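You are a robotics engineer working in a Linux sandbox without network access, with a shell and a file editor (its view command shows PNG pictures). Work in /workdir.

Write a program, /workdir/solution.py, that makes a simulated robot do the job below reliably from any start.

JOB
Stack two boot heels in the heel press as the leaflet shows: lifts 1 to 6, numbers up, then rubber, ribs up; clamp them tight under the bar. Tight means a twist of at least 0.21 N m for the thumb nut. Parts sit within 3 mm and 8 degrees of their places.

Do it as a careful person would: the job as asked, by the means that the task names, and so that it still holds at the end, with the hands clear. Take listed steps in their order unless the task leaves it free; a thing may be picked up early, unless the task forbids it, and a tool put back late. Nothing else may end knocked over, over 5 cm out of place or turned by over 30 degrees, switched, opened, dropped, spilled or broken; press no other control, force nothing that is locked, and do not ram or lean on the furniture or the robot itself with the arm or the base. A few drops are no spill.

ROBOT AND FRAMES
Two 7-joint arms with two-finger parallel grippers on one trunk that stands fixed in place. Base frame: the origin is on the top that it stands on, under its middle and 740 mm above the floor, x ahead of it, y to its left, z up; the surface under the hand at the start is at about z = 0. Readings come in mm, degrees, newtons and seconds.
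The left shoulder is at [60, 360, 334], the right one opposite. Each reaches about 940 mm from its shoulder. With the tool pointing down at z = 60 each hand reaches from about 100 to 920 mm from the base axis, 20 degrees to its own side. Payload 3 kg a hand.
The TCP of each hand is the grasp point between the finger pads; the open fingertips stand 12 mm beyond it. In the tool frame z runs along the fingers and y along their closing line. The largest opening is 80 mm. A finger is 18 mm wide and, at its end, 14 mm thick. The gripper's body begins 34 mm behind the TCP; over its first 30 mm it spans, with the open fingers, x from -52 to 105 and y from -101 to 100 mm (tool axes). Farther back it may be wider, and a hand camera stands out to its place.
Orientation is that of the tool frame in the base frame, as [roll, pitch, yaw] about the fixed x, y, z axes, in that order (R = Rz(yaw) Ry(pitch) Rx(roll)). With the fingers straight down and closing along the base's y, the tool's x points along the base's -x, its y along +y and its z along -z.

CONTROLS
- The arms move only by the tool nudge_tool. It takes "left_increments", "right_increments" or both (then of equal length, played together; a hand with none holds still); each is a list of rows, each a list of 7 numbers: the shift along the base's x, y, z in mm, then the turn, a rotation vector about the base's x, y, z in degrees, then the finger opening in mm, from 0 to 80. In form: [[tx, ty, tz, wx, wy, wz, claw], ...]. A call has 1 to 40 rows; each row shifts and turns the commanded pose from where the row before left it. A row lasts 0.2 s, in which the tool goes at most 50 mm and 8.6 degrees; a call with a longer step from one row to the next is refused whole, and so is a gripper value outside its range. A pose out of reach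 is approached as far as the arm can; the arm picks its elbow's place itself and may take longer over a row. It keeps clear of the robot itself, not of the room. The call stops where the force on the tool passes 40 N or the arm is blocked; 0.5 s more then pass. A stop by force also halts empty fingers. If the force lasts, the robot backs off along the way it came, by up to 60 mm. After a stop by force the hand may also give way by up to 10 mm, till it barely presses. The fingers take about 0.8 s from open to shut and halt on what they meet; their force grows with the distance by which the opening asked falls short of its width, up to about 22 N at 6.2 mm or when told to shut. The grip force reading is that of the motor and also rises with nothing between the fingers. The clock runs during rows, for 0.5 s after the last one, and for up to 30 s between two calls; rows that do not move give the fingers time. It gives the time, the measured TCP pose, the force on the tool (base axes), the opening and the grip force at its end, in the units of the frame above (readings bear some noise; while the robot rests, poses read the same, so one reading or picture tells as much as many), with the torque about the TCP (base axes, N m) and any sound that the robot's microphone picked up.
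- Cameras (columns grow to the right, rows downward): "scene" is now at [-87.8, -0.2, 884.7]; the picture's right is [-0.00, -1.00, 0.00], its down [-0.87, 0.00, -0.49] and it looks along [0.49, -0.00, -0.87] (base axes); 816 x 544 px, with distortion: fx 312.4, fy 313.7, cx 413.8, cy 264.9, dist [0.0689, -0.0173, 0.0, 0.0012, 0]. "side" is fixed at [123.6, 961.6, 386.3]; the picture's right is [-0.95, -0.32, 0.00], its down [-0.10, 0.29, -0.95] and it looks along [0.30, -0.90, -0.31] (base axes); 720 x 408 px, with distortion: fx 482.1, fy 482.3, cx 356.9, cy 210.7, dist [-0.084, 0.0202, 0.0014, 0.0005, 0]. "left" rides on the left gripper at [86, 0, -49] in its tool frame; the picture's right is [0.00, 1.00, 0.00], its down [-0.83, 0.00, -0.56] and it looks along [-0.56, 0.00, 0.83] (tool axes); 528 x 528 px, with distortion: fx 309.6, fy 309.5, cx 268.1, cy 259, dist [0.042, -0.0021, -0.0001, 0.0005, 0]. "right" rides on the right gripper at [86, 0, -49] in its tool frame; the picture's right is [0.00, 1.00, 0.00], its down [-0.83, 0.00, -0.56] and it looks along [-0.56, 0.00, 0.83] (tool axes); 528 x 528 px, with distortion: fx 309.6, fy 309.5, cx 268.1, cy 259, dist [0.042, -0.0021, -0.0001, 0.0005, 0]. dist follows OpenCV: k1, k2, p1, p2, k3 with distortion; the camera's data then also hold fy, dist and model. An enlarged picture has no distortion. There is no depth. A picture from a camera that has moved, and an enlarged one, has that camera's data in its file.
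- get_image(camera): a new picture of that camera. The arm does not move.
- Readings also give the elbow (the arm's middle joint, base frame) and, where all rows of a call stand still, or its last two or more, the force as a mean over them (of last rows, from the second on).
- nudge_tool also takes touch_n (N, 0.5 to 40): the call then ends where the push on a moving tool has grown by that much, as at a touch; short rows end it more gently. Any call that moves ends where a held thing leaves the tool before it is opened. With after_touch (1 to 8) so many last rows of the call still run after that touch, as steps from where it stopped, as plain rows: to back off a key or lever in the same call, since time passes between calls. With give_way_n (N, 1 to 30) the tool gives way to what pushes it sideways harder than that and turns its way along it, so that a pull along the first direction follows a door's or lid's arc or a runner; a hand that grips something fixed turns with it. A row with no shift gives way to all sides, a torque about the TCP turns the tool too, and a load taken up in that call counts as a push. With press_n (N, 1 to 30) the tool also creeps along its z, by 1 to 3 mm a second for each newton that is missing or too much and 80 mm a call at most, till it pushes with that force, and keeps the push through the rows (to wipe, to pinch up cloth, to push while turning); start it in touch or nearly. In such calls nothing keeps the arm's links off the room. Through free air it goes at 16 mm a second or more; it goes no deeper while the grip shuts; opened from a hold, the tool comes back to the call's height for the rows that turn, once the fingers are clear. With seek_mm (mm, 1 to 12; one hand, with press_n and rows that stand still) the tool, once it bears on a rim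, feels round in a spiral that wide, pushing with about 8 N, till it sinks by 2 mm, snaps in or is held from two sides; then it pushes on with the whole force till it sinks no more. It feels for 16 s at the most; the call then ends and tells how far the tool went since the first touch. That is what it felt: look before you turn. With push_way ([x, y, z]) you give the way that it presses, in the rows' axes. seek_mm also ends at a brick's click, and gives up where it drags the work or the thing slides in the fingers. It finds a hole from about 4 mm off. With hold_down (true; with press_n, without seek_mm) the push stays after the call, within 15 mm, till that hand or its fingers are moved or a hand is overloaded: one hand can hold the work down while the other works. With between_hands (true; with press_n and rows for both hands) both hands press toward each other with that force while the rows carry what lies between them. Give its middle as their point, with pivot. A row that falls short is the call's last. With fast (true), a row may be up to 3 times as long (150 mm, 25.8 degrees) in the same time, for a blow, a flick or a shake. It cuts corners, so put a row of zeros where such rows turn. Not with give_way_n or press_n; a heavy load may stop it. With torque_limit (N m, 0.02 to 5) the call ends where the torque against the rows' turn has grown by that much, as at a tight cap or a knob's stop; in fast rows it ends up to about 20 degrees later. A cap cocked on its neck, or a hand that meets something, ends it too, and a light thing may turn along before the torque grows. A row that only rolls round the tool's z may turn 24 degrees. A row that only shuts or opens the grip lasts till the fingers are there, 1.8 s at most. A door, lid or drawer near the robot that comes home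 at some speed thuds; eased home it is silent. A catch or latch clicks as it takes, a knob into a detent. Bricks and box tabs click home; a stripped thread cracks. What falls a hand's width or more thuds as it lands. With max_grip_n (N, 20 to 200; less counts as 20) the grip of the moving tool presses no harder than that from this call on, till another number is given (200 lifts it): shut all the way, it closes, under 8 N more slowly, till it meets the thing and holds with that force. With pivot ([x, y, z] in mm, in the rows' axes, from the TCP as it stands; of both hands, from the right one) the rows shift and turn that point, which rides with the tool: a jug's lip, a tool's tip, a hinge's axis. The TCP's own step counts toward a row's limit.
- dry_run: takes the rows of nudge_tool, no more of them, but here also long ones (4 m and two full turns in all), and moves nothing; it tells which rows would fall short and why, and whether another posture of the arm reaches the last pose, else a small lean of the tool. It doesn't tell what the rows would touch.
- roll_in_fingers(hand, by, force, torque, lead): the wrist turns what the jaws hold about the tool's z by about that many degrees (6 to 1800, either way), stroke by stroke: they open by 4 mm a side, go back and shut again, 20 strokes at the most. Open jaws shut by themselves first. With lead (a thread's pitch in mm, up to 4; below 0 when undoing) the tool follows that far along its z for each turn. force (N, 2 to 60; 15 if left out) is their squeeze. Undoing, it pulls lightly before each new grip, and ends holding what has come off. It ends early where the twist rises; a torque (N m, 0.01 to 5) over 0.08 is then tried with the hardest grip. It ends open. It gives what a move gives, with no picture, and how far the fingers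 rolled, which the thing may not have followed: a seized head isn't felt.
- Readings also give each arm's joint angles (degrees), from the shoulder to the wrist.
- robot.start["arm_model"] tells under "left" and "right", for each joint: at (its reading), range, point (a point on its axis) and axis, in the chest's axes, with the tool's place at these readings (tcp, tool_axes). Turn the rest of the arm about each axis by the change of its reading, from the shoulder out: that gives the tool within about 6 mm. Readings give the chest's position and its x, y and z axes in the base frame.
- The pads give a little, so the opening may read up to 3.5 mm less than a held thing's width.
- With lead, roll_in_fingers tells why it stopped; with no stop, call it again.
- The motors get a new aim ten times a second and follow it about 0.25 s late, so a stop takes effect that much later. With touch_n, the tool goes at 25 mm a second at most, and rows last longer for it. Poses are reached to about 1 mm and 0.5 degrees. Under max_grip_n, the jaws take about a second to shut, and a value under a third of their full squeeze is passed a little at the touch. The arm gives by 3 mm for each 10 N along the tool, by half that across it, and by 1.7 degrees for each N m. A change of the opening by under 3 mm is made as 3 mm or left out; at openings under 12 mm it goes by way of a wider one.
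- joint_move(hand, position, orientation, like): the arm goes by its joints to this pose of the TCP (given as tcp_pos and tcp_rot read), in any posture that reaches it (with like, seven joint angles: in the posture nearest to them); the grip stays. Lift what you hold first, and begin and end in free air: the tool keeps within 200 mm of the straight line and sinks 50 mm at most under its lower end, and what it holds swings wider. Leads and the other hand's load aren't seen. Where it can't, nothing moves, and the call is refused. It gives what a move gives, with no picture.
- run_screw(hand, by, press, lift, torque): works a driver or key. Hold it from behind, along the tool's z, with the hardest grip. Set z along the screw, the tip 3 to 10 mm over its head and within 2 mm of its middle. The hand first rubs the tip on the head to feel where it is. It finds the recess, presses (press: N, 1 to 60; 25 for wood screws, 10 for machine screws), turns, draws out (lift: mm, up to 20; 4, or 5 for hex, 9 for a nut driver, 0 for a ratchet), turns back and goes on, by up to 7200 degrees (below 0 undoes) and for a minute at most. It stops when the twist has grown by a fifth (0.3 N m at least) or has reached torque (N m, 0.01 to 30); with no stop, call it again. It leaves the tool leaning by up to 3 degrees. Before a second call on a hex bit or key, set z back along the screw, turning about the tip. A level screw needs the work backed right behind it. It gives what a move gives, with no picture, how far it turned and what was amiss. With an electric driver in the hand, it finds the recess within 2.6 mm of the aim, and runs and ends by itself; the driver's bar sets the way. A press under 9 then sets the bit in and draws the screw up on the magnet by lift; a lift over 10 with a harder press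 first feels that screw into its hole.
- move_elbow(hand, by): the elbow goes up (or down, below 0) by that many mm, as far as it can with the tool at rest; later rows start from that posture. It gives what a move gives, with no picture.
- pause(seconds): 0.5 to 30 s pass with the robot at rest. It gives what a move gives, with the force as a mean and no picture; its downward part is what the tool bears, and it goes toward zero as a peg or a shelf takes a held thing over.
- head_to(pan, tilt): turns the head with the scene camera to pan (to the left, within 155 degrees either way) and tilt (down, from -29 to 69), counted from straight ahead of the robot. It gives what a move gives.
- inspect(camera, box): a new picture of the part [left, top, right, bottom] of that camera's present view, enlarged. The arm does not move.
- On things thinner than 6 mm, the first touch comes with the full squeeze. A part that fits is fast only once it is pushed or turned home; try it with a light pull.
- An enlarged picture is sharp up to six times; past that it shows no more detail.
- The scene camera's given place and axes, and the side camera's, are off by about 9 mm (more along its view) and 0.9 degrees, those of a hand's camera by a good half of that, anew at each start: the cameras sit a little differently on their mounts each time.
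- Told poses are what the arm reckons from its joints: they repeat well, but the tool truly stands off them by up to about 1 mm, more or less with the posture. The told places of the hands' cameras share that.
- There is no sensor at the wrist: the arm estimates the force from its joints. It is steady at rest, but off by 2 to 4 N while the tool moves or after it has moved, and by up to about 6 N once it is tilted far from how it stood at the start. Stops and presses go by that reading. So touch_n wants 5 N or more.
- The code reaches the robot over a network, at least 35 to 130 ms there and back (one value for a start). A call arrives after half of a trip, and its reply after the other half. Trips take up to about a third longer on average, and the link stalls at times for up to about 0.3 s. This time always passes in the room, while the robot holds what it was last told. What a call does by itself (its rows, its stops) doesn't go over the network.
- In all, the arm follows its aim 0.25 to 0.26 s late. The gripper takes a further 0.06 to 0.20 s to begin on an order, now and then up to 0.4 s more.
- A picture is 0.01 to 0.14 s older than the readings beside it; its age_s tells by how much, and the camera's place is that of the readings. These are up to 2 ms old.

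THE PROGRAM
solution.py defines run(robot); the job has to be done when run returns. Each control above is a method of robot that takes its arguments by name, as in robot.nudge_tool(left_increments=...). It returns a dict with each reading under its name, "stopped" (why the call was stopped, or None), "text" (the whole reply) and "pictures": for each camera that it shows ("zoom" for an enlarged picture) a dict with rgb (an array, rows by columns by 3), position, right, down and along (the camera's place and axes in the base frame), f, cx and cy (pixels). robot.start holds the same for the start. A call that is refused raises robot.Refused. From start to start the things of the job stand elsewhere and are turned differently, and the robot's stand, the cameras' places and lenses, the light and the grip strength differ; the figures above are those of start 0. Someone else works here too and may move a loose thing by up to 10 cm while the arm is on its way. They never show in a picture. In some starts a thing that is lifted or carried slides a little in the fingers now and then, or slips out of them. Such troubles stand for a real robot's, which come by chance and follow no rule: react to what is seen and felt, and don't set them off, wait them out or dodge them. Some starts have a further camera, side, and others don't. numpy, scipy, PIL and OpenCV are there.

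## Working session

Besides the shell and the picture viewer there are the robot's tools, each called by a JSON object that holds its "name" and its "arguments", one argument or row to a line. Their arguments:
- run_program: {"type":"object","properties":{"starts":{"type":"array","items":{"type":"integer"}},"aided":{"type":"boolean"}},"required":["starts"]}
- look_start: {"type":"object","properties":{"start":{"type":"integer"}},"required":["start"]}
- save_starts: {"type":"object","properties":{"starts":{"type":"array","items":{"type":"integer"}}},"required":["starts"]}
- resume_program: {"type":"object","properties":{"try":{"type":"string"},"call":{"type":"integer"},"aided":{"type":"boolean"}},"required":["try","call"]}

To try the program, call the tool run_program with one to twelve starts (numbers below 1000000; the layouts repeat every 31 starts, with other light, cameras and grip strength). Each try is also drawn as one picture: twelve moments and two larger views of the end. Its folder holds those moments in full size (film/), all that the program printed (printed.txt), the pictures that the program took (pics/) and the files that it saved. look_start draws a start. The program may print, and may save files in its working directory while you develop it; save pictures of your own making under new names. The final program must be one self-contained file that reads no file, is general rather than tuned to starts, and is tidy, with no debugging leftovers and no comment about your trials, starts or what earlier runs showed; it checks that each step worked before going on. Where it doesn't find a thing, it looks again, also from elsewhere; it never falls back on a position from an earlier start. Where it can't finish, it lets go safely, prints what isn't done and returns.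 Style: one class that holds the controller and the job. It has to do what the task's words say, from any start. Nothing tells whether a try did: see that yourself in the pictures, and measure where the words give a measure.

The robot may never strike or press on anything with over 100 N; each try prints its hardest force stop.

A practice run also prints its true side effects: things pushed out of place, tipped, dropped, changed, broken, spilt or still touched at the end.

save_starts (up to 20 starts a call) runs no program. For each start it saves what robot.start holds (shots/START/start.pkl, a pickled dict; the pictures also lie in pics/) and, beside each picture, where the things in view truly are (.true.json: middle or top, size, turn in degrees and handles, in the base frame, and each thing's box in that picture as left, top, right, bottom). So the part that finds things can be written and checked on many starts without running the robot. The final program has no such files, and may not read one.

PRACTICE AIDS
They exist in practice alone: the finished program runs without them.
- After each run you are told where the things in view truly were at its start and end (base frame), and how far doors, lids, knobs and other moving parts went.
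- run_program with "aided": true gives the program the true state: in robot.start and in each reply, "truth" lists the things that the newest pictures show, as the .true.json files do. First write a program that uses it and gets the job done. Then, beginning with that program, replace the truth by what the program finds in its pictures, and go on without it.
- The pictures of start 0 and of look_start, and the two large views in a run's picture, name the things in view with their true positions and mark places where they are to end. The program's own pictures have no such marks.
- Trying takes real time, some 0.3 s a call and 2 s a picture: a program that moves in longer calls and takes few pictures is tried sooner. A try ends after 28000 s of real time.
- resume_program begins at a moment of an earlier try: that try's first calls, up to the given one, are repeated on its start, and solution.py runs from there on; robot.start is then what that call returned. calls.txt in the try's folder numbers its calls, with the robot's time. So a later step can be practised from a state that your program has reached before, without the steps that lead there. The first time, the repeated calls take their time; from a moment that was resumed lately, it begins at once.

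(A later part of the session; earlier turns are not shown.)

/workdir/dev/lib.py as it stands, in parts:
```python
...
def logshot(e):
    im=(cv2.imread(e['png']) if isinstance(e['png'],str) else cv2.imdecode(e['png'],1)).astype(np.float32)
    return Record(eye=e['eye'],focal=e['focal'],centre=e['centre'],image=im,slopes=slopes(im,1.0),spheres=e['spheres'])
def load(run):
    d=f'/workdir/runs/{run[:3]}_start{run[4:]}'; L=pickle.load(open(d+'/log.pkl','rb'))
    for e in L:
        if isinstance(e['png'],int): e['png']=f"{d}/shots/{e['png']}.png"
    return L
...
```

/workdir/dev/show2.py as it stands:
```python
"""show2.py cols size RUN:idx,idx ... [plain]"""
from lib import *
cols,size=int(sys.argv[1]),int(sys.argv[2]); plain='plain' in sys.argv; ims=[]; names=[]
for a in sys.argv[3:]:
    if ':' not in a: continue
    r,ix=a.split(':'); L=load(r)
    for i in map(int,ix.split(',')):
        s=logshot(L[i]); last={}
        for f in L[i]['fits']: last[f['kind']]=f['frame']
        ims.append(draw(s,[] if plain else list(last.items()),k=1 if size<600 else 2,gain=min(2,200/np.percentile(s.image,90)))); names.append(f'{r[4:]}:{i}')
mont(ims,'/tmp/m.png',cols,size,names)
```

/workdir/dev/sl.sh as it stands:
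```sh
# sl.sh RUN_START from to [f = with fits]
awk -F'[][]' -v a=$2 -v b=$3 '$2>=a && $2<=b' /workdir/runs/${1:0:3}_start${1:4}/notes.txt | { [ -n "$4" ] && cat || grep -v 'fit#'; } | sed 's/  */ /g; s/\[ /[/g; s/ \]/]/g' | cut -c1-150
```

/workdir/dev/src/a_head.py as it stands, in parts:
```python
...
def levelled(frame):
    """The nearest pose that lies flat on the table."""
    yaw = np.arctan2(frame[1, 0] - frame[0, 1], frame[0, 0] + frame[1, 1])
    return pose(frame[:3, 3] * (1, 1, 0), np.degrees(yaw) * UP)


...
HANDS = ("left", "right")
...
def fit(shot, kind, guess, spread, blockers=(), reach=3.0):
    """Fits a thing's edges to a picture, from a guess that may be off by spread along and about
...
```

```bash
cd /workdir/dev; sed -n 801,1170p src/b_job.py; cat src/z_dev.py
```

```text
            self.held = Record(kind=kind, hand=hand, width=width, plan=plan, hold=inv(self.tool(hand)) @ frame)
        return holding

    def sight_held(self, shot):
        """Measures how the held thing sits in the fingers."""
        kind, tool = self.held.kind, self.tool(self.held.hand)
        spread = {"nut": (2, 2, 1, 2, 2, 0), "bar": (3, 1, 1.5, 1.5, 3, 1.5)}.get(kind, (2, 2, 1.5, 4, 4, 3))
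        found = fit(shot, kind, tool @ self.held.hold, np.divide(spread, (2, 2, 3, 6, 6, 2)), reach=2)
        if merit(found) < 1.3:
            slips = around(tool, (14, 2), 0, (4, 2), 0, (40, 4), (12, 4)) @ self.held.hold
            for guess in (found.frame, search(shot, kind, slips, 2)):
                other = fit(shot, kind, guess, spread)
                if self.convincing(other, holes=0) and merit(other) > merit(found) + 0.08:
                    found = other
        if not self.convincing(found, holes=0):
            raise RuntimeError(f"the {kind} does not sit as it should in the fingers")
        self.held.hold = inv(tool) @ found.frame

    def sight_both(self, hand):
        """Measures the held thing and the press in one picture, stepping aside if it hides the press."""
        here = self.tool(hand)
        for aside in (0, -40, 40):
            if aside:
                self.glide(hand, pose(aside * self.press[:3, 1]) @ raised(here, max(0, CRUISE - here[2, 3])))
            shot = self.look(hand)
            self.sight_held(shot)
            if self.update_press(shot) or self.update_press(shot, span=120):
                return
        raise RuntimeError("the press is out of sight")

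    def let_go(self, hand):
        """Opens the fingers and takes the hand up."""
        width, self.held = self.held.width if self.held else self.width(hand), None
        self.set_fingers(hand, width + ROOM)
        self.rise(hand)

    def look_again(self, hand, kind, place):
        """Looks how a thing lies that the hand has just left on the table."""
        self.rise(hand)
        shot = self.look(hand)
        if kind == "bar":
            self.scan_for_bar(shot, place[:3, 3])
        else:
            self.scan(shot, place[:3, 3], 70)

    def slide(self, kind, frame, plan):
        """Slides a thing over the table to a free place, between the fingers or under their tips."""
        hand, place, self.held = plan.hand, plan.put.low @ inv(plan.grip.tool), None
        options = {} if plan.grip.width else {"press_n": 8, "push_way": [0, 0, -1]}
        if options:
            self.glide(hand, self.aim[hand], settle=5, **options)
        self.glide(hand, pose((place - frame)[:3, 3]) @ self.aim[hand], step=4, **options)
        self.loose.append(Record(kind=kind, frame=place))
        self.shunned.append(plan.pick)
        if not options:
            self.set_fingers(hand, plan.grip.width + ROOM)
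        self.glide(hand, raised(self.aim[hand], 8))
        self.look_again(hand, kind, place)

    def set_down(self):
        """Carries the held thing to its planned place on the table, else back to where it lay."""
        hand, kind, plan = self.held.hand, self.held.kind, self.held.plan
        way = plan.put if plan.use == "carry" else plan.pick
        self.reach(hand, way, plan.parking)
        self.slant[hand] = way.slant
        self.move(hand, pose((way.stop + 30) * way.slant) @ way.low)
        self.glide(hand, raised(way.low, way.stop + 0.5), step=4, touch_n=7)
        self.let_go(hand)
        self.look_again(hand, kind, way.low @ inv(plan.grip.tool))

    def turn_over(self):
        """Lays the held part down with its other face up, by way of the other hand."""
        giver, kind, plan = self.held.hand, self.held.kind, self.plan_handover()
        say("handover", plan.cost, plan.give.round(), plan.take.round(), plan.put.low[:2, 3]) #DEV
        self.travel(giver, plan.give)
        self.sight_held(self.look(giver))
        frame = self.tool(giver) @ self.held.hold @ turned_over(kind)
        low = frame @ plan.grip.tool @ pose(UP)
        self.travel(plan.hand, plan.take)
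        self.opening[plan.hand] = plan.grip.width + 2 * ROOM
        self.move(plan.hand, low @ pose(-25 * UP))
        self.glide(plan.hand, low, step=4, touch_n=7)
        leaving = giver if self.close_on(kind, frame, plan) else plan.hand
        self.set_fingers(leaving, 80)
        self.glide(leaving, self.aim[leaving] @ pose(-90 * UP), step=12)
        self.set_down()

    def thread(self, seat, plan):
        """Lowers the held part onto its pins or studs, as far as the hand can follow it."""
        hand, way = plan.hand, plan.put
        target = inv(self.press) @ way.low @ inv(plan.grip.tool)
        bottom = target[2, 3] + way.stop
        low_enough = max(bottom + seat.slack, PIN_TOP - 10)

        def tool_for(height):
            tool = raised(self.press @ target, height - target[2, 3]) @ inv(self.held.hold)
            if not near(tool, raised(way.low, height - target[2, 3]), 12, 12):
                raise RuntimeError(f"the {seat.kind} or the press has shifted")
            return tool

        def height():
            return (self.tool(hand) @ self.held.hold)[2, 3]

        self.trying, seat.tried = way, True
        self.travel(hand, way.joints[plan.parking])
        self.nudge(hand, np.zeros((1, 6)))
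        self.sight_both(hand)
        for attempt in range(4):
            self.move(hand, tool_for(seat.entry + 10))
            shot = self.look(hand)
            self.sight_held(shot)
            self.update_press(shot, (1, 1, 0.5, 0, 0, 0.3))
            target[:2, 3] += ASIDE(attempt) #DEV
            self.move(hand, tool_for(seat.entry + 4), step=3)
            self.glide(hand, tool_for(bottom), step=2, touch_n=7)
            if attempt and height() > seat.entry - 5:
                self.nudge(hand, np.zeros((2, 6)), press_n=8, seek_mm=3, push_way=[0, 0, -1])
                say("seek", self.now["text"][:300]) #DEV
                self.aim[hand] = self.tool(hand)
            if low_enough < height() < seat.entry - 2:
                self.glide(hand, raised(self.aim[hand], bottom - height()), step=2, touch_n=10)
            found = fit(self.look(hand), seat.kind, self.tool(hand) @ self.held.hold, np.full(6, 0.5),
                        self.posts(), reach=1)
            say("thread", (inv(self.press @ target) @ self.tool(hand) @ self.held.hold)[:3, 3], found.match, way.stop) #DEV
            if height() <= low_enough and self.convincing(found, holes=0):
                if seat.kind == "nut":
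                    seat.proud = min(NUT_RUN, height() - bottom + 2)
                return
        raise RuntimeError(f"the {seat.kind} does not go on")

    def cramped(self, bar, seat):
        """Whether no hand gets the bar into the press with a grip near its middle."""
        ways = self.access_to_seat(bar, seat)
        return not any(ways(hand, rank) for hand in HANDS
                       for rank, grip in enumerate(GRIPS["bar"]) if grip.tool[0, 3] < 40)

    def make_room(self):
        """Draws the press a little away from the nearer arm's base, by the stud at its far end."""
        base = min((solid.frame for solid in ARM_BASES), key=lambda base: norm((base - self.press)[:2, 3]))
        stud = max((raised(self.press @ seat.frame, -22) for seat in self.seats[-2:]),
                   key=lambda stud: norm((stud - base)[:2, 3]))
        ways = self.access(Record(kind="nut"), stud, 0)
        plan = self.transfer(GRIPS["nut"], ways, ways)
        if plan.cost == np.inf:
            raise RuntimeError("the press stands too close to an arm's base")
        hand, low, away = plan.hand, plan.pick.low, (stud - base)[:3, 3] * (1, 1, 0)
        self.trying = plan.pick
        self.reach(hand, plan.pick, plan.parking)
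        self.set_fingers(hand, plan.grip.width)
        if not self.glide(hand, low, step=4, touch_n=7):
            raise RuntimeError("a finger met something beside the stud")
        self.set_fingers(hand, 0)
        self.glide(hand, pose(18 * away / norm(away)) @ low, step=2, touch_n=20)
        self.set_fingers(hand, plan.grip.width)
        self.rise(hand)
        if not self.check_press():
            raise RuntimeError("the press is out of sight")

    def update_press(self, shot, spread=(2, 2, 1, 0, 0, 1), span=0):
        """Takes the press's pose from a picture. Tells whether that shows it."""
        seen = self.sight_press(shot, self.press, span, spread)
        if seen is not None:
            self.press = seen
        return seen is not None

    def confirm(self, seat, shot):
        """Counts a seat as filled if a picture shows its part in place."""
        self.placed.append(seat)
        self.update_press(shot)
        found = fit(shot, seat.kind, self.place_of(seat), (1, 1, 2, 2, 2, 2 * (seat.kind != "nut")), reach=2)
        off = inv(self.place_of(seat)) @ found.frame
        say("seated", seat.kind, off[:3, 3], turn_of(off), found.match, found.holes) #DEV
        if self.convincing(found, holes=0) and norm(off[:2, 3]) < 3 and near(off, np.eye(4), 5.5, 6):
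            return True
        self.placed.pop()
        return False

    def fill(self, seat):
        """Fetches the part for a seat and puts it there, or at least where it is easier to take.
        Tells whether it is in its seat."""
        middle = self.place_of(seat)[:3, 3]
        if seat.tried and seat.kind in self.missing():
            shot = self.look_over(middle, 220)
            if shot and has_colour(shot, seat.kind, self.place_of(seat)) and self.confirm(seat, shot):
                return True
        if seat.kind in self.missing() or not self.surveyed:
            self.survey(seat.kind)
        things = [thing for thing in self.loose if thing.kind == seat.kind]
        if not things or seat.tried and seat.kind in self.missing():
            raise RuntimeError(f"the {seat.kind} is not to be seen")
        thing = max(things, key=lambda thing: (askew(thing.frame), seat.side * (inv(self.press) @ thing.frame)[0, 3]))
        while seat.kind == "bar" and self.cramped(thing, seat) and norm((self.press - self.home)[:2, 3]) < 22:
            self.make_room()
            say("room", self.press[:2, 3], turn_of(self.press)) #DEV
        plan = self.plan(thing, seat)
        say("plan", seat.kind, seat.side, thing.frame[:2, 3], plan.hand, plan.cost, plan.parking, "direct" if plan.use == "seat" else plan.use, plan.put.low[:2, 3].round(), turn_of(plan.grip.tool @ inv(POINT_DOWN)).round(), plan.grip.tool[:2, 3].round()) #DEV
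        frame, overturned = self.approach(thing, plan)
        if plan.grip.width and not self.close_on(thing.kind, frame, plan):
            raise RuntimeError(f"the fingers did not close on the {thing.kind}")
        if plan.use == "slide":
            self.slide(thing.kind, frame, plan)
        elif overturned:
            self.turn_over()
        elif plan.use == "carry":
            self.set_down()
        else:
            self.thread(seat, plan)
            self.let_go(plan.hand)
            return self.confirm(seat, self.look(plan.hand, self.press[:3, 3] + middle * UP, 140))
        return False

    # ------------------------------------------------------------------------ the nuts

    def nut_offset(self, hand, seat, tool):
        """How far beside a tool pose the nut is seen to stand: the press may creep under the strokes."""
        place = self.place_of(seat)
        shot = self.look(hand, place[:3, 3], 55)
        found = fit(shot, "nut", search(shot, "nut", around(place, (8, 1), (8, 1)), 1), (2, 2, 1, 0, 0, 0))
        if not self.convincing(found, holes=0):
            raise RuntimeError("the nut is not on its stud")
        say("nut", (inv(place) @ found.frame)[:3, 3], seat.proud) #DEV
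        self.press = pose((found.frame - place)[:3, 3] * (1, 1, 0)) @ self.press
        return (found.frame - tool)[:3, 3] * (1, 1, 0)

    def room_to_turn(self, hand, drop, sweep):
        """How far the hand, once lower by drop, can turn clockwise without the arm changing posture."""
        wrist = self.joints(hand)[6]
        sweep = int(min(sweep, JOINT_HIGH[6] - wrist if hand == "right" else wrist - JOINT_LOW[6]))
        opening = self.opening[hand]
        rows = [[0, 0, -drop, 0, 0, 0, opening]] + [[0, 0, 0, 0, 0, -5, opening]] * (sweep // 5)
        short = re.search(r"fall short: row (\d+)", self.call("dry_run", **{f"{hand}_increments": rows})["text"])
        return 5 * (int(short[1]) - 3) if short else sweep

    def stroke(self, hand, angle, width):
        """Grips the nut, turns it clockwise and opens again. Gives the twist that it took."""
        start = self.aim[hand]
        self.set_fingers(hand, 0)
        if self.width(hand) < width - 4:
            raise RuntimeError("the fingers did not close on the nut")
        self.move(hand, pose(start[:3, 3], -angle * UP) @ pose(-start[:3, 3]) @ start, settle=0)
        loaded = self.now[f"{hand}_wrist_torque"][2]
        self.set_fingers(hand, width + ROOM)
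        return loaded - self.now[f"{hand}_wrist_torque"][2]

    @staticmethod
    def tight_strokes(seat):
        return sum(twist > TIGHT + 0.02 for twist in seat.twists)

    def screw(self, seat, height):
        """Turns a nut down to a height over the bar, counted by turns, or till it has twice felt tight."""
        plan = self.plan_strokes(seat)
        hand, width, self.trying = plan.way.hand, plan.grip.width, plan.way
        self.reach(hand, plan.way, plan.parking)
        self.set_fingers(hand, width + ROOM)
        self.update_press(self.look(hand))
        start = raised(plan.way.low, 2)
        sweep = self.room_to_turn(hand, float(self.aim[hand][2, 3] - start[2, 3]), plan.sweep)
        say("strokes", seat.side, hand, plan.cost, plan.sweep, sweep, turn_of(plan.grip.tool @ inv(POINT_DOWN)).round()) #DEV
        if sweep < 15:
            raise RuntimeError("the arm has no room to turn the nut")
        start = pose(self.nut_offset(hand, seat, start)) @ start
        self.move(hand, raised(start, 25))
        if not self.glide(hand, start, step=4, touch_n=7):
            raise RuntimeError("a finger met something beside the nut")
        enough, angle = self.tight_strokes(seat) + 2, min(sweep, 30)
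        while seat.proud > height and self.tight_strokes(seat) < enough:
            if len(seat.twists) % 4 == 0 and norm(offset := self.nut_offset(hand, seat, start)) > 2:
                start = pose(offset) @ start
            self.move(hand, start)
            if seat.proud > 1.7:
                angle = sweep
            elif angle > 45 or self.tight_strokes(seat) + 2 == enough or seat.twists[-1] < TIGHT:
                angle = min(sweep, 45) * self.random.uniform(0.5, 1)
            seat.twists.append(self.stroke(hand, angle, width))
            seat.proud -= angle / 360 * PITCH
            say("twist", seat.side, round(angle), seat.twists[-1], seat.proud) #DEV
        self.rise(hand)
        return True

    def clamp(self):
        """Screws the nuts down by turns, as one alone would tip the bar, till both are tight."""
        nuts = self.seats[-2:]
        for _ in range(8):
            for seat in nuts:
                self.persist(self.screw, seat, min(1.2, seat.proud - 0.8))
            if min(map(self.tight_strokes, nuts)) >= 4:
                return
        if min(max(seat.twists) for seat in nuts) < TIGHT:
            raise RuntimeError("a nut does not come tight")

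    # ------------------------------------------------------------------------ the whole job

    def prepare(self):
        """Gets the arms out of the way and finds everything."""
        for hand in HANDS:
            x, _, z = self.tool(hand)[:3, 3]
            self.glide(hand, raised(self.aim[hand], max(0, 390 - z)), touch_n=15)
            self.glide(hand, pose((min(0, 440 - x), 0, 0)) @ self.aim[hand], touch_n=15)
        for hand in HANDS:
            self.park(hand)
        from_head = self.find_press()
        self.find_leaflet()
        self.calibrate(from_head)
        self.find_leaflet()
        self.home = self.press
        return True

    def recover(self):
        """Frees the hands after a mishap; a held part goes back to where it lay."""
        self.shunned += [self.trying] if self.trying else []
        self.trying, self.surveyed = None, False
        for hand in HANDS:
            self.aim[hand] = self.tool(hand)
            if self.opening[hand] == 0 and not self.held:
                self.let_go(hand)
            self.rise(hand)
        if self.held:
            self.set_down()

    def persist(self, step, *arguments):
        """Repeats a step until it tells that it is done."""
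        trouble = None
        for _ in range(14):
            try:
                if trouble:
                    self.recover()
                trouble = None
                if step(*arguments):
                    return
            except (RuntimeError, self.robot.Refused) as error:
                trouble = str(error)
                print(f"Trying again: {trouble}.")
                say("TROUBLE", trouble) #DEV
        raise RuntimeError(trouble or "a part does not stay in its place")

    def withdraw(self):
        """Leaves both hands empty and clear of the work."""
        self.recover()
        for hand in HANDS:
            self.park(hand)
        return True

    def run(self):
        try:
            if self.leaflet is not None: self.prepare = lambda: True #DEV
            self.persist(self.prepare)
            for seat in self.seats:
                if any(seat is other for other in self.placed): continue #DEV
                checkpoint(self) #DEV
                self.persist(self.fill, seat)
            checkpoint(self) #DEV
            self.clamp()
            print("Both heels are stacked and clamped.")
        except RuntimeError as trouble:
            undone = [seat.kind for seat in self.seats[len(self.placed):]]
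            print(f"Giving up: {trouble}. Not done: {', '.join(undone + ['tightening'])}.")
        try:
            self.persist(self.withdraw)
        except RuntimeError as trouble:
            print(f"The hands could not be withdrawn: {trouble}.")


def run(robot):
    HeelPressJob(robot).run()


# ============================================================================ development only
import resource, pickle, time, traceback, base64, os
np.set_printoptions(precision=2, suppress=True, linewidth=200)
LOG, NOTES, COUNT = [], [], [0]
def say(*a):
    with open("notes.txt", "a") as f: f.write(f"[{COUNT[0]}] " + " ".join(f"{x:.2f}" if isinstance(x, float) else str(x) for x in a) + "\n")
def ASIDE(attempt): return 0
def checkpoint(job):
    state = {k: v for k, v in job.__dict__.items() if k not in ("robot", "now") and not callable(v)}
    state["now"] = {k: v for k, v in job.now.items() if k not in ("pictures", "text", "truth")}
    pickle.dump((COUNT[0], state), open(f"state_{len(job.placed):02d}.pkl", "wb"))
    say("checkpoint", len(job.placed))
_fit = fit
def fit(shot, kind, guess, spread, blockers=(), reach=3.0):
    f = _fit(shot, kind, guess, spread, blockers, reach)
    d = inv(guess) @ f.frame
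    LOG[shot.index]["fits"].append(dict(kind=kind, guess=guess.copy(), spread=spread, frame=f.frame.copy(), seen=f.seen, match=f.match, holes=f.holes, blockers=blockers))
    say(f"  fit#{shot.index} {kind} at", f.frame[:3, 3].round(1), "d", np.r_[d[:3, 3], turn_of(d)].round(1), f"seen {f.seen:.2f} match {f.match:.2f} holes {f.holes:.2f}")
    return f
_look = HeelPressJob.look
def look(self, camera, centre=None, radius=None):
    shot = _look(self, camera, centre, radius); shot.index = len(LOG)
    LOG.append(dict(call=COUNT[0], cam=camera, eye=shot.eye, focal=shot.focal, centre=shot.centre, spheres=shot.spheres, fits=[],
                    png=len(LOG), state={k: v for k, v in self.now.items() if k not in ("pictures", "text", "truth")}))
    os.makedirs("shots", exist_ok=True); cv2.imwrite(f"shots/{shot.index}.png", shot.image.astype(np.uint8)); pickle.dump(LOG, open("log.pkl", "wb"))
    return shot
HeelPressJob.look = look
class Spy:
    def __init__(self, robot):
        self.robot, self.start, self.Refused = robot, robot.start, robot.Refused
    def __getattr__(self, name):
        def go(**k):
            COUNT[0] += 1
            try:
                r = getattr(self.robot, name)(**k)
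            except self.Refused as e:
                say("  REFUSED", name, np.round(k.get("like", 0)), str(e)[:200]); raise
            if name not in ("inspect", "dry_run", "get_image"):
                h = k.get("hand") or ("left" if "left_increments" in k else "right")
                extra = np.round(np.subtract(r[h + "_joint angles"], k["like"])) if "like" in k else ""
                say("   ", name[:5], h[0], f"t{r['time']:.0f}", np.round(r[h + "_tcp_pos"], 1), "q", np.round(r[h + "_joint angles"]).astype(int), extra, "F", np.round(r[h + "_contact_force"], 1), "w", r[h + "_gripper_width"], r["stopped"] or "",
                    *[f"{x}: {r[x]}" for x in r if "sound" in x or "heard" in x])
            return r
        return go
def run(robot):
    t = time.time()
    try:
        if RESUME:
            job = HeelPressJob.__new__(HeelPressJob)
            COUNT[0], state = pickle.loads(base64.b64decode(RESUME)); job.__dict__.update(state)
            job.robot = Spy(robot); job.now.update(robot.start)
        else:
            job = HeelPressJob(Spy(robot))
        (EXPERIMENT or HeelPressJob.run)(job)
        print("placed", len(job.placed))
    except Exception:
        print(traceback.format_exc()[-900:])
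    finally:
        pickle.dump(LOG, open("log.pkl", "wb"))
        print("calls", COUNT[0], "pictures", len(LOG), "real", round(time.time() - t), "cpu", round(time.process_time()), "MB", resource.getrusage(resource.RUSAGE_SELF).ru_maxrss >> 10)
EXPERIMENT = None
```

```bash
cd /workdir/dev; python3 show2.py 2 520 041_35:160,161,162,163; bash sl.sh 041_35 560 582 f | cut -c1-200
```

```text
[560] joint l t1004 [465.3 132.6 191.2] q [6 4 20 135 13 54 47] [-4. 0. 4. -0. -1. -0. 1.] F [1.8 -0.1 1.2] w 54.30 
[561] joint l t1006 [282.4 -166.7 132.3] q [48 23 16 121 22 40 69] [-0. 0. 0. 0. -1. -0. 0.] F [0.9 0.6 1.2] w 54.30 
[562] nudge l t1008 [258.4 -177.5 61.2] q [50 32 16 120 23 31 69] F [1.3 -0.5 0.5] w 49.40 
[563] fit#159 rubber at [243.9 -183. 0.2] d [-0.7 0.6 0.2 0. -0. 1.3] seen 1.00 match 0.99 holes 1.00
[563] face rubber 6.5730243
[564] nudge l t1009 [251. -180.5 36.2] q [51 35 16 120 23 29 68] F [0.4 1.1 0.6] w 49.40 
[565] nudge l t1012 [244.5 -182.8 16.4] q [52 38 16 119 23 27 68] F [1.4 1.3 0.1] w 49.40 
[566] nudge l t1013 [243.8 -182.9 16.3] q [52 38 17 119 23 26 68] F [1.3 0.9 -0.1] w 39.40 
[567] nudge l t1016 [244. -182.8 135.4] q [51 22 17 122 22 39 73] F [-0.4 0.1 -0.2] w 39.40 
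[568] joint l t1017 [323.7 -128.9 193.9] q [47 12 11 126 20 43 51] [-1. 0. 1. -0. 0. -0. -0.] F [0.9 0.8 0.3] w 39.40 
[569] joint l t1019 [244.1 45.3 131.8] q [44 -1 12 153 22 44 31] [-9. -0. 9. 0. 0. -0. -0.] F [1.4 -0.3 0.9] w 39.40 
[570] nudge l t1020 [244.4 44.9 131.8] q [44 -1 12 153 22 44 31] F [1.4 -0.4 0.8] w 39.40 
[571] fit#160 rubber at [244.6 45.2 115.1] d [-0.5 0.1 -0.4 0.4 -0. 0.] seen 1.00 match 0.72 holes 0.85
[571] fit#160 rubber at [245.8 45.3 113.5] d [-0.2 1.1 -1.6 2.1 -0.4 -0.] seen 1.00 match 0.89 holes 0.85
[571] fit#160 rubber at [245.2 45.4 112.8] d [-0.7 -0.1 1. 0.4 -0.6 -0.3] seen 1.00 match 0.74 holes 0.12
[571] fit#160 press at [252.3 88. 3.] d [-1.7 -1.2 -0.7 0. 0. -0.] seen 0.40 match 0.86 holes 0.00
[572] nudge l t1021 [243.1 45.8 92.7] q [43 6 12 152 24 40 28] F [0.6 -0.3 0.3] w 39.40 
[573] fit#161 rubber at [243.6 46.8 74.2] d [-0.3 -0.1 -0.1 0.1 0. -0.] seen 1.00 match 0.95 holes 0.88
[573] fit#161 press at [253.6 91.5 2.7] d [-3.5 0.9 -0.3 -0. 0. 0.1] seen 0.24 match 0.93 holes 0.00
[574] nudge l t1023 [244.2 48.9 85.9] q [43 8 11 152 24 39 27] F [-0.3 0.1 -0.2] w 39.40 
[575] nudge l t1025 [244.3 48.7 77.2] q [43 9 12 152 24 38 27] F [0. -0.1 0.7] w 39.40 
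[576] fit#162 rubber at [244.6 49.7 58.7] d [-0.1 -0.1 -0. 0.2 -0. 0.] seen 1.00 match 0.96 holes 0.00
[576] thread [0.51 -0.15 0.06] 0.96 0.00
[577] nudge l t1026 [244.3 48.8 77.1] q [43 9 12 152 24 38 27] F [-0.1 0.1 0.6] w 49.40 
[578] nudge l t1028 [244.4 49. 135.1] q [42 -1 12 152 22 47 30] F [0.7 0.7 0.8] w 49.40 
[579] fit#163 press at [252.6 88.1 2.8] d [3.4 -0.6 0.1 -0. -0. 0.2] seen 0.60 match 0.57 holes 0.00
[579] fit#163 rubber at [242.9 49.6 58.7] d [0.8 -2. 0. -2.9 -0.2 -0.5] seen 1.00 match 0.99 holes 0.12
[579] seated rubber [0.8 -1.96 0.01] [-2.94 -0.24 -0.5] 0.99 0.12
[579] checkpoint 13
[579] plan rubber -1 [462.06 191.3] right 3.16 0 direct [254. 134.] [-16. 16. 89.] [0. -0.]
[580] joint l t1031 [466.8 351.4 224.7] q [-10 -5 11 139 1 65 4] [4. 0. -4. -0. -0. 0. 0.] F [0.8 0.4 -0.1] w 49.40 
[581] joint l t1034 [297.4 778.2 340.3] q [-77 -12 17 130 0 62 -20] [3. 0. -3. -0. -0. 0. 0.] F [1.4 -1.3 0.6] w 49.40 
[582] joint r t1038 [480.6 -224.6 361.3] q [7 -17 11 131 -1 71 41] [-0. -0. 0. 0. 0. -0. 0.] F [0. -0.7 0.3] w 54.30 
```

View /tmp/m.png

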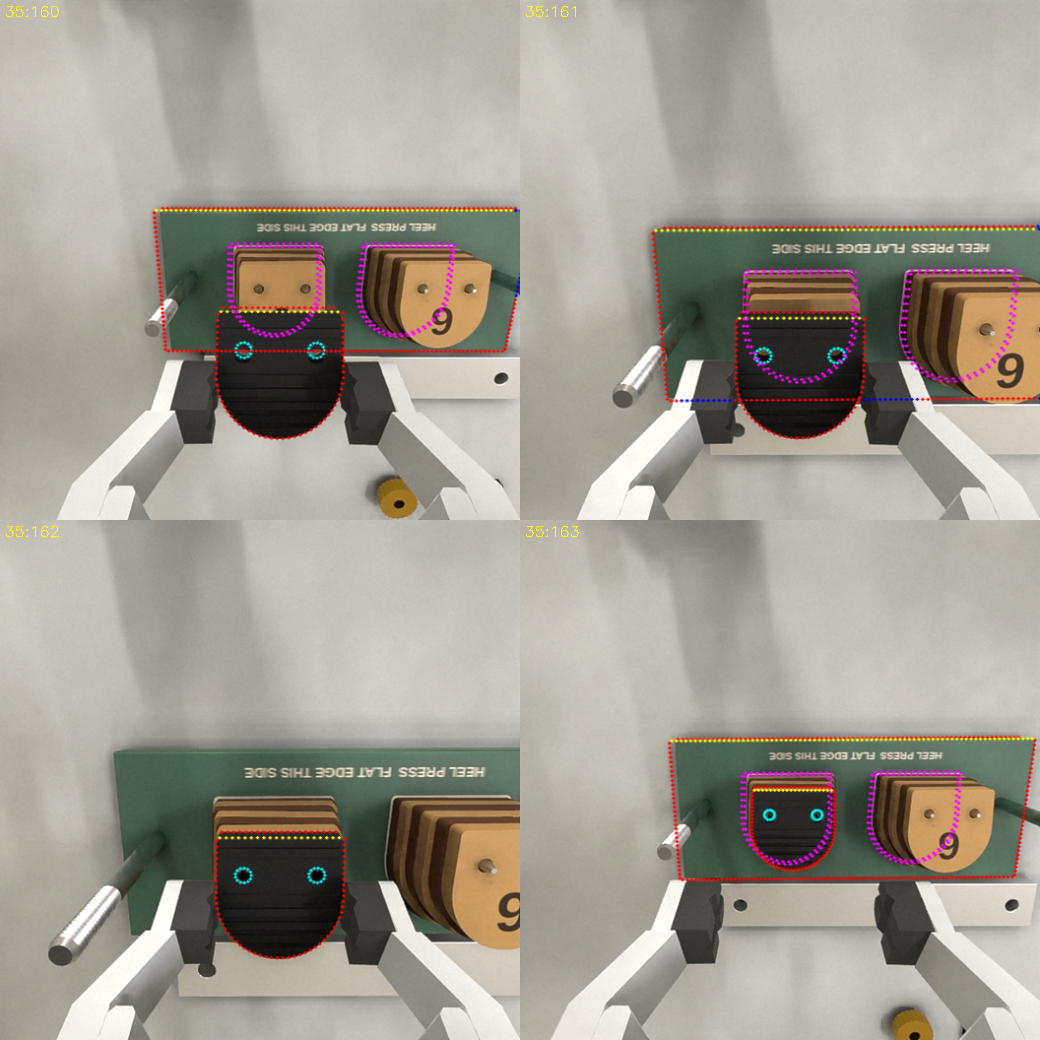

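```bash
cd /workdir/dev; cat show2.py; cat lib.py; grep -n "press" ../runs/041_start35/printed.txt | head -5; grep -n "press at" ../runs/041_start35/notes.txt | awk -F'press at' '{print $1 $2}' | tail -60 | cut -c1-150 | head -50
```

```text
"""show2.py cols size RUN:idx,idx ... [plain]"""
from lib import *
cols,size=int(sys.argv[1]),int(sys.argv[2]); plain='plain' in sys.argv; ims=[]; names=[]
for a in sys.argv[3:]:
    if ':' not in a: continue
    r,ix=a.split(':'); L=load(r)
    for i in map(int,ix.split(',')):
        s=logshot(L[i]); last={}
        for f in L[i]['fits']: last[f['kind']]=f['frame']
        ims.append(draw(s,[] if plain else list(last.items()),k=1 if size<600 else 2,gain=min(2,200/np.percentile(s.image,90)))); names.append(f'{r[4:]}:{i}')
mont(ims,'/tmp/m.png',cols,size,names)
import sys,pickle,time,json,glob
exec(compile(open('/workdir/dev/src/a_head.py').read()+open('/workdir/dev/src/b_job.py').read(),'/workdir/dev/main.py','exec'))
from mont import mont
np.set_printoptions(precision=2,suppress=True,linewidth=170)
def tool_of(st,h):
    T=np.eye(4); T[:3,:3]=Rotation.from_euler('xyz',st[h+'_tcp_rot'],degrees=True).as_matrix(); T[:3,3]=st[h+'_tcp_pos']; return T
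def mkshot(e,mount=np.eye(4)):
    p=e['pic']; st=e['state']; eye=np.eye(4); eye[:3]=np.c_[p['right'],p['down'],p['along'],p['position']]
    U,_,V=np.linalg.svd(eye[:3,:3]); eye[:3,:3]=U@V
    eye=eye@mount; S=[]
    for h in HANDS:
        g=gripper_spheres(st[h+'_gripper_width'])
        if h==e['cam']: g=g[len(HAND_SPHERES):]; S.append(np.c_[carry(tool_of(st,h),g[:,1:4]),g[:,4]])
        else: g=np.r_[ARM_SPHERES,g]; S.append(np.c_[arm_spheres(h,np.array(st[h+'_joint angles']),g),g[:,4]])
    im=p['rgb'].astype(np.float32)
    return Record(eye=eye,focal=p['f'],centre=np.array([p['cx'],p['cy']]),image=im,slopes=slopes(im,1.0),spheres=np.concatenate(S))
def xyy(T): return np.r_[T[:3,3],turn_of(T)]
def draw(shot,items,k=2,blockers=(),gain=1.5):
    im=cv2.resize(np.clip(shot.image*gain,0,255).astype(np.uint8),None,fx=k,fy=k,interpolation=cv2.INTER_CUBIC)
    for kind,T in items:
        l,s=edges(kind,carry(inv(T),shot.eye[None,:3,3])); P=carry(T,l[:,0]); v=visible(shot,P,blockers); uv=project(shot,P)[0]
        for q,so,vi in zip(uv,s,v):
            if abs(q).max()<3000: cv2.circle(im,tuple(np.round(((q+.5)*k-.5)*16).astype(int)),16,[(255,0,0),(255,255,0),(0,255,255),(255,0,255)][so] if vi else (0,0,255),-1,cv2.LINE_AA,4)
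    return im

def truth(s):
    out=[]
    for f in sorted(glob.glob(f'/workdir/shots/{s}/pics/*.true.json')):
      for t in json.load(open(f))['things']:
        n=t['name']; k={'heel press':'press','rubber top piece':'rubber','clamp bar':'bar','thumb nut':'nut'}.get(n)
        if n=='heel lift': k=HEEL[round((62-t['size'][1])/3)]
        T=pose((*t['centre'][:2],0),(0,0,t['yaw']))
        if k and not any(k==a and norm(T-b)<5 for a,b in out): out.append((k,T))
    return out
class Fake:
    class Refused(Exception): pass
    def __init__(s,n): s.start=pickle.load(open(f'/workdir/shots/{n}/start.pkl','rb'))
def say(*a): pass
def logshot(e):
    im=(cv2.imread(e['png']) if isinstance(e['png'],str) else cv2.imdecode(e['png'],1)).astype(np.float32)
    return Record(eye=e['eye'],focal=e['focal'],centre=e['centre'],image=im,slopes=slopes(im,1.0),spheres=e['spheres'])
def load(run):
    d=f'/workdir/runs/{run[:3]}_start{run[4:]}'; L=pickle.load(open(d+'/log.pkl','rb'))
    for e in L:
        if isinstance(e['png'],int): e['png']=f"{d}/shots/{e['png']}.png"
    return L
def ASIDE(a): return 0
8:DROP 9 lift 5 press [221.   7.] call 420 pic 120
496:[145]   fit#46  [253.7  89.4  -0.3] d [ 1.2  0.4 -0.5  0.   0.  -0.1] seen 0.34 match 0.92 holes 0.00
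499:[147]   fit#47  [253.1  89.5  -0.2] d [-0.1 -0.6  0.1  0.   0.   0.1] seen 0.24 match 0.87 holes 0.00
506:[153]   fit#49  [253.6  89.2   0.1] d [ 0.3  0.5  0.3 -0.  -0.  -0. ] seen 0.46 match 0.91 holes 0.00
522:[163]   fit#51  [253.3  89.5   0. ] d [-0.2 -0.3 -0.1 -0.  -0.   0.1] seen 0.37 match 0.92 holes 0.00
525:[165]   fit#52  [253.3  89.5   0.2] d [-0.1  0.   0.1  0.   0.  -0. ] seen 0.24 match 0.91 holes 0.00
532:[171]   fit#54  [253.4  89.3  -0.2] d [ 0.2  0.1 -0.3 -0.   0.  -0. ] seen 0.48 match 0.90 holes 0.00
554:[187]   fit#57  [253.2  90.2  -0.2] d [ 0.1  0.7 -0.1 -0.   0.   0. ] seen 0.51 match 0.97 holes 0.00
688:[225]   fit#68  [252.7  90.9   0.1] d [-0.6 -0.5  0.3 -0.  -0.  -0.1] seen 0.39 match 0.93 holes 0.00
691:[227]   fit#69  [252.7  90.9   0.4] d [-0.  -0.   0.3  0.  -0.   0.1] seen 0.27 match 0.90 holes 0.00
698:[233]   fit#71  [252.8  90.8  -0. ] d [ 0.1  0.1 -0.4 -0.  -0.   0. ] seen 0.48 match 0.93 holes 0.00
714:[243]   fit#73  [253.3  90.4  -0.1] d [ 0.4  0.6 -0.1 -0.  -0.  -0.1] seen 0.37 match 0.93 holes 0.00
717:[245]   fit#74  [253.   90.8   0.1] d [-0.3 -0.4  0.2  0.   0.  -0. ] seen 0.27 match 0.93 holes 0.00
724:[251]   fit#76  [253.2  90.5  -0. ] d [ 0.2  0.2 -0.1 -0.  -0.  -0. ] seen 0.48 match 0.88 holes 0.00
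740:[261]   fit#78  [253.2  91.1  -0.1] d [-0.6 -0.1 -0.1 -0.  -0.  -0.1] seen 0.29 match 0.96 holes 0.00
743:[263]   fit#79  [253.4  91.2  -0.7] d [-0.1  0.2 -0.6 -0.  -0.   0. ] seen 0.30 match 0.93 holes 0.00
750:[269]   fit#81  [253.3  91.4  -0.2] d [-0.1 -0.1  0.5  0.  -0.   0. ] seen 0.51 match 0.98 holes 0.00
766:[279]   fit#83  [253.3  90.5   0.2] d [ 0.9  0.1  0.4  0.   0.  -0.1] seen 0.37 match 0.89 holes 0.00
769:[281]   fit#84  [253.1  90.7   0.1] d [-0.2 -0.2 -0.1  0.  -0.   0.1] seen 0.27 match 0.94 holes 0.00
776:[287]   fit#86  [253.1  90.6   0.1] d [ 0.1 -0.   0.   0.  -0.   0.1] seen 0.46 match 0.90 holes 0.00
818:[319]   fit#91  [253.3  90.2  -0. ] d [-0.6 -0.8 -0.2 -0.   0.  -0.1] seen 0.51 match 0.97 holes 0.00
916:[356]   fit#102  [252.8  90.6   0.2] d [-0.4 -0.5  0.2  0.   0.   0.1] seen 0.40 match 0.95 holes 0.00
919:[358]   fit#103  [252.9  90.8   0.1] d [-0.2  0.1 -0.   0.   0.  -0. ] seen 0.29 match 0.86 holes 0.00
926:[364]   fit#105  [252.8  90.5  -0. ] d [ 0.4 -0.1 -0.1 -0.  -0.   0.1] seen 0.48 match 0.93 holes 0.00
959:[387]   fit#109  [253.1  90.5   0.2] d [-0.   0.3  0.2  0.  -0.  -0.2] seen 0.37 match 0.89 holes 0.00
962:[389]   fit#110  [253.   90.7  -0.1] d [-0.2 -0.1 -0.2  0.  -0.   0.1] seen 0.27 match 0.95 holes 0.00
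969:[394]   fit#112  [253.   90.7  -0. ] d [-0.  0.  0.  0.  0.  0.] seen 0.27 match 0.93 holes 0.00
976:[399]   fit#114  [253.1  90.5  -0. ] d [ 0.2  0.2  0.   0.  -0.  -0. ] seen 0.27 match 0.93 holes 0.00
983:[404]   fit#116  [252.9  90.6   0. ] d [-0.2 -0.2  0.   0.   0.  -0. ] seen 0.27 match 0.94 holes 0.00
990:[410]   fit#118  [253.3  90.5   0.1] d [ 0.1  0.4  0.1  0.  -0.   0.1] seen 0.46 match 0.91 holes 0.00
1012:[426]   fit#121  [253.3  90.6  -0.4] d [ 0.9  1.  -0.5 -0.  -0.   0. ] seen 0.52 match 0.88 holes 0.00
1067:[446]   fit#131  [253.2  90.7  -0.3] d [ 0.9  0.8  0.1 -0.  -0.  -0. ] seen 0.52 match 0.88 holes 0.00
1162:[513]   fit#145  [253.2  89.2  -0.1] d [ 1.5  0.2  0.1  0.  -0.   0.1] seen 0.37 match 0.82 holes 0.00
1165:[515]   fit#146  [253.4  89.5  -0.6] d [-0.4  0.2 -0.5 -0.   0.   0. ] seen 0.26 match 0.91 holes 0.00
1172:[521]   fit#148  [253.1  89.2  -0.3] d [ 0.3 -0.3  0.3  0.   0.  -0.1] seen 0.46 match 0.87 holes 0.00
1188:[531]   fit#150  [253.8  89.6   0.1] d [-0.5  0.6  0.4  0.   0.   0.1] seen 0.40 match 0.82 holes 0.00
1191:[533]   fit#151  [253.1  89.5   0.1] d [ 0.2 -0.6 -0.1  0.   0.  -0.2] seen 0.27 match 0.91 holes 0.00
1198:[539]   fit#153  [253.2  89.4   0.2] d [ 0.1  0.1  0.2  0.  -0.   0.1] seen 0.50 match 0.85 holes 0.00
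1214:[549]   fit#155  [253.7  89.3   3.1] d [-0.   0.5  2.9  0.   0.  -0.1] seen 0.24 match 1.00 holes 0.00
1217:[551]   fit#156  [253.5  89.4   1.8] d [ 0.  -0.2 -1.3 -0.   0.  -0. ] seen 0.22 match 0.96 holes 0.00
1224:[557]   fit#158  [253.2  86.2   3.7] d [3.1 0.1 1.9 0.  0.  0.1] seen 0.41 match 0.88 holes 0.00
1246:[571]   fit#160  [252.3  88.    3. ] d [-1.7 -1.2 -0.7  0.   0.  -0. ] seen 0.40 match 0.86 holes 0.00
1249:[573]   fit#161  [253.6  91.5   2.7] d [-3.5  0.9 -0.3 -0.   0.   0.1] seen 0.24 match 0.93 holes 0.00
1256:[579]   fit#163  [252.6  88.1   2.8] d [ 3.4 -0.6  0.1 -0.  -0.   0.2] seen 0.60 match 0.57 holes 0.00
1277:[592]   fit#165  [253.4  89.4  -0.2] d [ 2.1  0.1 -2.8  0.   0.   0.1] seen 0.38 match 0.76 holes 0.00
1280:[594]   fit#166  [253.1  89.4  -0.2] d [ 0.  -0.3 -0.   0.  -0.   0. ] seen 0.24 match 0.73 holes 0.00
1287:[600]   fit#168  [252.9  89.4  -0.3] d [ 0.  -0.2 -0.1  0.  -0.  -0.1] seen 0.50 match 0.80 holes 0.00
1300:[606]   fit#170  [253.6  90.1  -0.1] d [ 0.2 -0.4  0.2 -0.   0.   0. ] seen 0.51 match 0.96 holes 0.00
1318:[622]   fit#179  [253.3  90.6  -0.3] d [ 0.5  0.6 -0.1 -0.  -0.   0.1] seen 0.51 match 0.97 holes 0.00
1336:[638]   fit#188  [253.3  90.7  -0.2] d [-1.1  1.   0.1 -0.  -0.  -0. ] seen 0.52 match 0.95 holes 0.00
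1354:[654]   fit#197  [252.9  90.4  -0.3] d [-0.6  0.7 -0.2 -0.  -0.   0. ] seen 0.51 match 0.96 holes 0.00
```

```bash
cd /workdir/dev; cat > pz.py <<'E'
from lib import *
from multiprocessing import Pool
def one(run):
    L=load(run); out=[]
    for i,e in enumerate(L):
        for f in e['fits']:
            if f['kind']=='press' and f['spread'][3]==0 and f['spread'][2]<=1 and f['match']>.7 and f['seen']>.14:
                s=logshot(e); g=levelled(f['guess'])
                p=fit(s,'press',g,np.multiply(f['spread'],(1,1,0,1,1,1)),f['blockers'])
                q=fit(s,'press',p.frame,(.5,.5,.3,0,0,.2),f['blockers'],reach=1)
                out.append((run,i,e['cam'],f['frame'][:3,3],p.frame[:3,3],q.frame[:3,3],f['match'],p.match,q.match))
    return out
runs=[d.split('/')[-1].replace('_start','_') for d in sorted(glob.glob('/workdir/runs/03[7-9]_*')+glob.glob('/workdir/runs/04*_*'))]
with Pool(8) as P: R=P.map(one,runs)
pickle.dump(R,open('/tmp/pz.pkl','wb'))
for r in R:
    if not r: continue
    A=np.array([np.r_[x[3],x[4],x[5],x[6:]] for x in r])
    def rough(c):
        d=[]
        for h in HANDS:
            m=np.array([x[2]==h for x in r])
            if m.sum()>2: d+=list(norm(np.diff(A[m][:,c:c+2],axis=0),axis=1))
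        return np.percentile(d,[50,90,100]) if d else None
    print(r[0][0],len(r),'z',np.percentile(A[:,2],[0,50,100]),'free',rough(0),'pin',rough(3),'ref',rough(6),'m',A[:,9:].min(0))
E
nproc; time python3 pz.py; for k in rubber bar nut; do echo $k; cat ../runs/03[7-9]_*/notes.txt ../runs/04*/notes.txt | grep "seated $k" | cut -d' ' -f4- | head -40; done
```

```text
2
037_34 69 z [-0.43  0.44  1.38] free [0.39 1.18 2.56] pin [0.33 1.29 2.52] ref [0.35 1.28 2.52] m [0.72 0.7  0.7 ]
037_41 13 z [-0.43 -0.18  0.02] free [0.16 0.39 0.55] pin [0.16 0.39 0.55] ref [0.16 0.39 0.55] m [0.97 0.97 0.97]
037_42 57 z [-1.3  -0.31  0.96] free [0.41 1.61 6.87] pin [0.42 1.38 6.96] ref [0.39 1.32 6.98] m [0.78 0.69 0.76]
037_46 51 z [-1.67 -0.19  0.4 ] free [0.33 2.47 2.89] pin [0.39 2.06 2.72] ref [0.37 2.3  2.81] m [0.71 0.68 0.7 ]
037_55 57 z [-0.5   0.24  1.14] free [0.44 0.98 1.27] pin [0.42 1.   1.46] ref [0.41 1.   1.4 ] m [0.85 0.84 0.85]
037_61 62 z [-0.44  0.02  0.71] free [0.32 0.92 2.86] pin [0.34 0.88 2.83] ref [0.33 0.9  2.92] m [0.71 0.69 0.69]
037_66 56 z [-0.51  0.18  1.34] free [0.39 1.25 1.76] pin [0.42 1.09 1.81] ref [0.41 1.16 1.88] m [0.74 0.73 0.73]
037_75 55 z [-0.9  -0.02  1.24] free [0.35 0.9  1.37] pin [0.47 0.85 1.35] ref [0.42 0.89 1.36] m [0.75 0.74 0.75]
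039_0 16 z [-0.06  0.14  0.79] free [0.22 0.5  0.93] pin [0.2  0.58 0.73] ref [0.22 0.53 0.86] m [0.85 0.86 0.85]
039_33 26 z [-0.04  0.71  1.11] free [0.19 0.68 1.38] pin [0.19 0.59 1.41] ref [0.19 0.62 1.37] m [0.87 0.83 0.85]
039_35 13 z [-0.01  0.62  0.85] free [0.24 0.34 0.42] pin [0.24 0.35 0.43] ref [0.24 0.34 0.42] m [0.88 0.88 0.88]
040_0 35 z [-0.69  0.13  0.96] free [0.35 0.89 1.17] pin [0.37 0.78 1.18] ref [0.31 0.82 1.17] m [0.72 0.72 0.72]
040_33 33 z [-0.87  0.12  0.94] free [0.32 0.52 0.86] pin [0.25 0.47 1.05] ref [0.26 0.46 0.98] m [0.83 0.81 0.83]
040_35 24 z [-0.28  0.52  0.93] free [0.18 0.52 0.89] pin [0.19 0.53 0.86] ref [0.18 0.49 0.89] m [0.91 0.91 0.91]
041_0 82 z [-1.1  -0.24  4.65] free [0.49 1.24 4.32] pin [0.49 1.18 4.78] ref [0.47 1.18 4.77] m [0.72 0.51 0.54]
041_33 71 z [-0.92 -0.23  0.99] free [0.38 0.82 1.67] pin [0.39 0.91 1.77] ref [0.39 0.88 1.76] m [0.7  0.7  0.69]
041_35 63 z [-0.67 -0.03  3.68] free [0.29 0.94 3.64] pin [0.29 0.71 1.  ] ref [0.29 0.74 1.04] m [0.73 0.73 0.73]
rubber
[ 0.66 -0.46 -0.14] [-0.38 -0.33  0.16] 0.97 1.00
[-0.18  0.09 -0.38] [-0.37  0.09  0.11] 0.89 1.00
[ 0.02  0.15 -0.84] [1.65 0.21 0.17] 0.99 1.00
[ 0.08  0.14 -0.11] [ 0.56  0.02 -0.55] 1.00 1.00
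[ 0.3  -0.46 -0.38] [ 1.44 -0.23  0.63] 0.97 0.96
[-0.36  0.33 -1.33] [ 1.28 -0.22 -0.46] 0.99 1.00
[ 0.01  0.43 -1.19] [ 1.1   0.08 -0.41] 0.96 1.00
[-0.19  0.53 -0.77] [2.15 0.49 0.88] 0.96 1.00
[-0.08 -0.12 -1.31] [-0.08 -0.34 -0.19] 0.95 1.00
[-0.17 -0.27 -0.75] [ 0.31 -0.01 -1.41] 0.99 0.92
[-0.18 -0.57 -0.24] [-0.09  0.31 -0.22] 0.95 1.00
[-0.03 -1.13  0.07] [ 2.44 -0.21  0.11] 0.99 0.62
[-0.31 -0.92  0.98] [ 1.28  0.61 -0.24] 0.95 0.96
[ 0.26  0.35 -0.54] [ 1.81 -0.14 -0.28] 0.97 0.81
[ 0.25 -0.2  -0.67] [ 2.57  0.49 -0.6 ] 0.95 0.92
[-0.24 -1.64  0.23] [ 2.88  0.07 -0.13] 0.99 0.65
[-0.21  0.5  -0.83] [1.02 0.08 0.26] 0.96 0.96
[ 0.8  -1.96  0.01] [-2.94 -0.24 -0.5 ] 0.99 0.12
[ 0.18 -0.3  -0.78] [1.09 0.54 0.17] 0.99 0.96
bar
[ 0.11  0.21 -0.12] [-0.21 -1.05 -0.2 ] 0.97 0.77
[-0.34  0.08  0.61] [ 0.14  0.05 -0.2 ] 0.99 0.69
[-0.55 -0.44  0.7 ] [-0.18 -1.06 -0.19] 1.00 0.73
[-0.75  0.3   0.99] [-0.16 -0.2  -0.1 ] 0.98 0.77
[-0.33  0.37  1.31] [-0.68  0.71 -0.18] 0.99 0.58
[-0.38  0.21  0.39] [ 0.12  0.26 -0.09] 0.97 0.65
[-0.53 -1.01 -0.68] [0.57 1.83 0.66] 0.27 0.35
[ 0.04 -0.32 -0.53] [ 0.54  0.29 -0.08] 0.19 0.19
[-0.32 -0.08  0.4 ] [-0.01 -0.74 -0.04] 0.81 0.31
[ 0.01 -0.13  0.23] [ 0.13 -0.49 -0.37] 0.17 0.27
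[ 0.49  0.07 -0.13] [0.49 0.55 0.02] 0.98 0.62
nut
[-0.87 -3.41 -0.1 ] [1.11 0.07 0.  ] 0.89 0.77
[ 0.33 -0.15 -0.66] [0.26 0.4  0.  ] 1.00 1.00
[-0.23  0.47 -0.25] [ 0.25  0.06 -0.  ] 0.92 0.85
[-3.67  0.72 -1.82] [ 0.4  -1.36 -0.  ] 0.97 0.92
[ 0.89 -0.74  0.58] [ 0.7   0.77 -0.  ] 0.31 0.08
[ 0.5  -0.48 -0.87] [0.38 0.47 0.  ] 1.00 0.92
[-0.49 -0.33 -0.22] [ 0.   -0.09  0.  ] 0.93 1.00
[ 0.13 -0.86 -0.35] [ 0.13 -0.07 -0.  ] 0.95 0.92
[ 0.08  0.54 -0.25] [-0.04 -0.1   0.  ] 0.87 0.85
[-0.28  0.43 -0.4 ] [ 0.14 -0.11  0.  ] 0.93 1.00
[-0.87  0.22 -0.77] [1.19 1.02 0.  ] 0.89 1.00
[ 0.15  0.36 -0.59] [ 0.19 -0.04  0.  ] 0.93 0.85
[-0.13  0.05 -0.26] [0.15 0.46 0.  ] 0.95 1.00
[ 0.65 -0.28 -0.09] [-0.14  0.04  0.  ] 0.97 1.00
[ 0.59 -0.33  0.29] [-0.52  0.28 -0.  ] 0.97 1.00
[ 1.63 -1.4  -3.16] [1.19 1.25 0.  ] 0.92 1.00
[-0.13  0.43 -2.7 ] [-0.21 -0.01  0.  ] 0.93 1.00
[-0.06  0.33 -0.53] [ 0.3  -0.24 -0.  ] 0.98 1.00
[-2.34 -0.88  0.42] [ 0.57 -0.73  0.  ] 0.92 1.00
real	0m23.845s
user	0m44.587s
sys	0m1.315s
```

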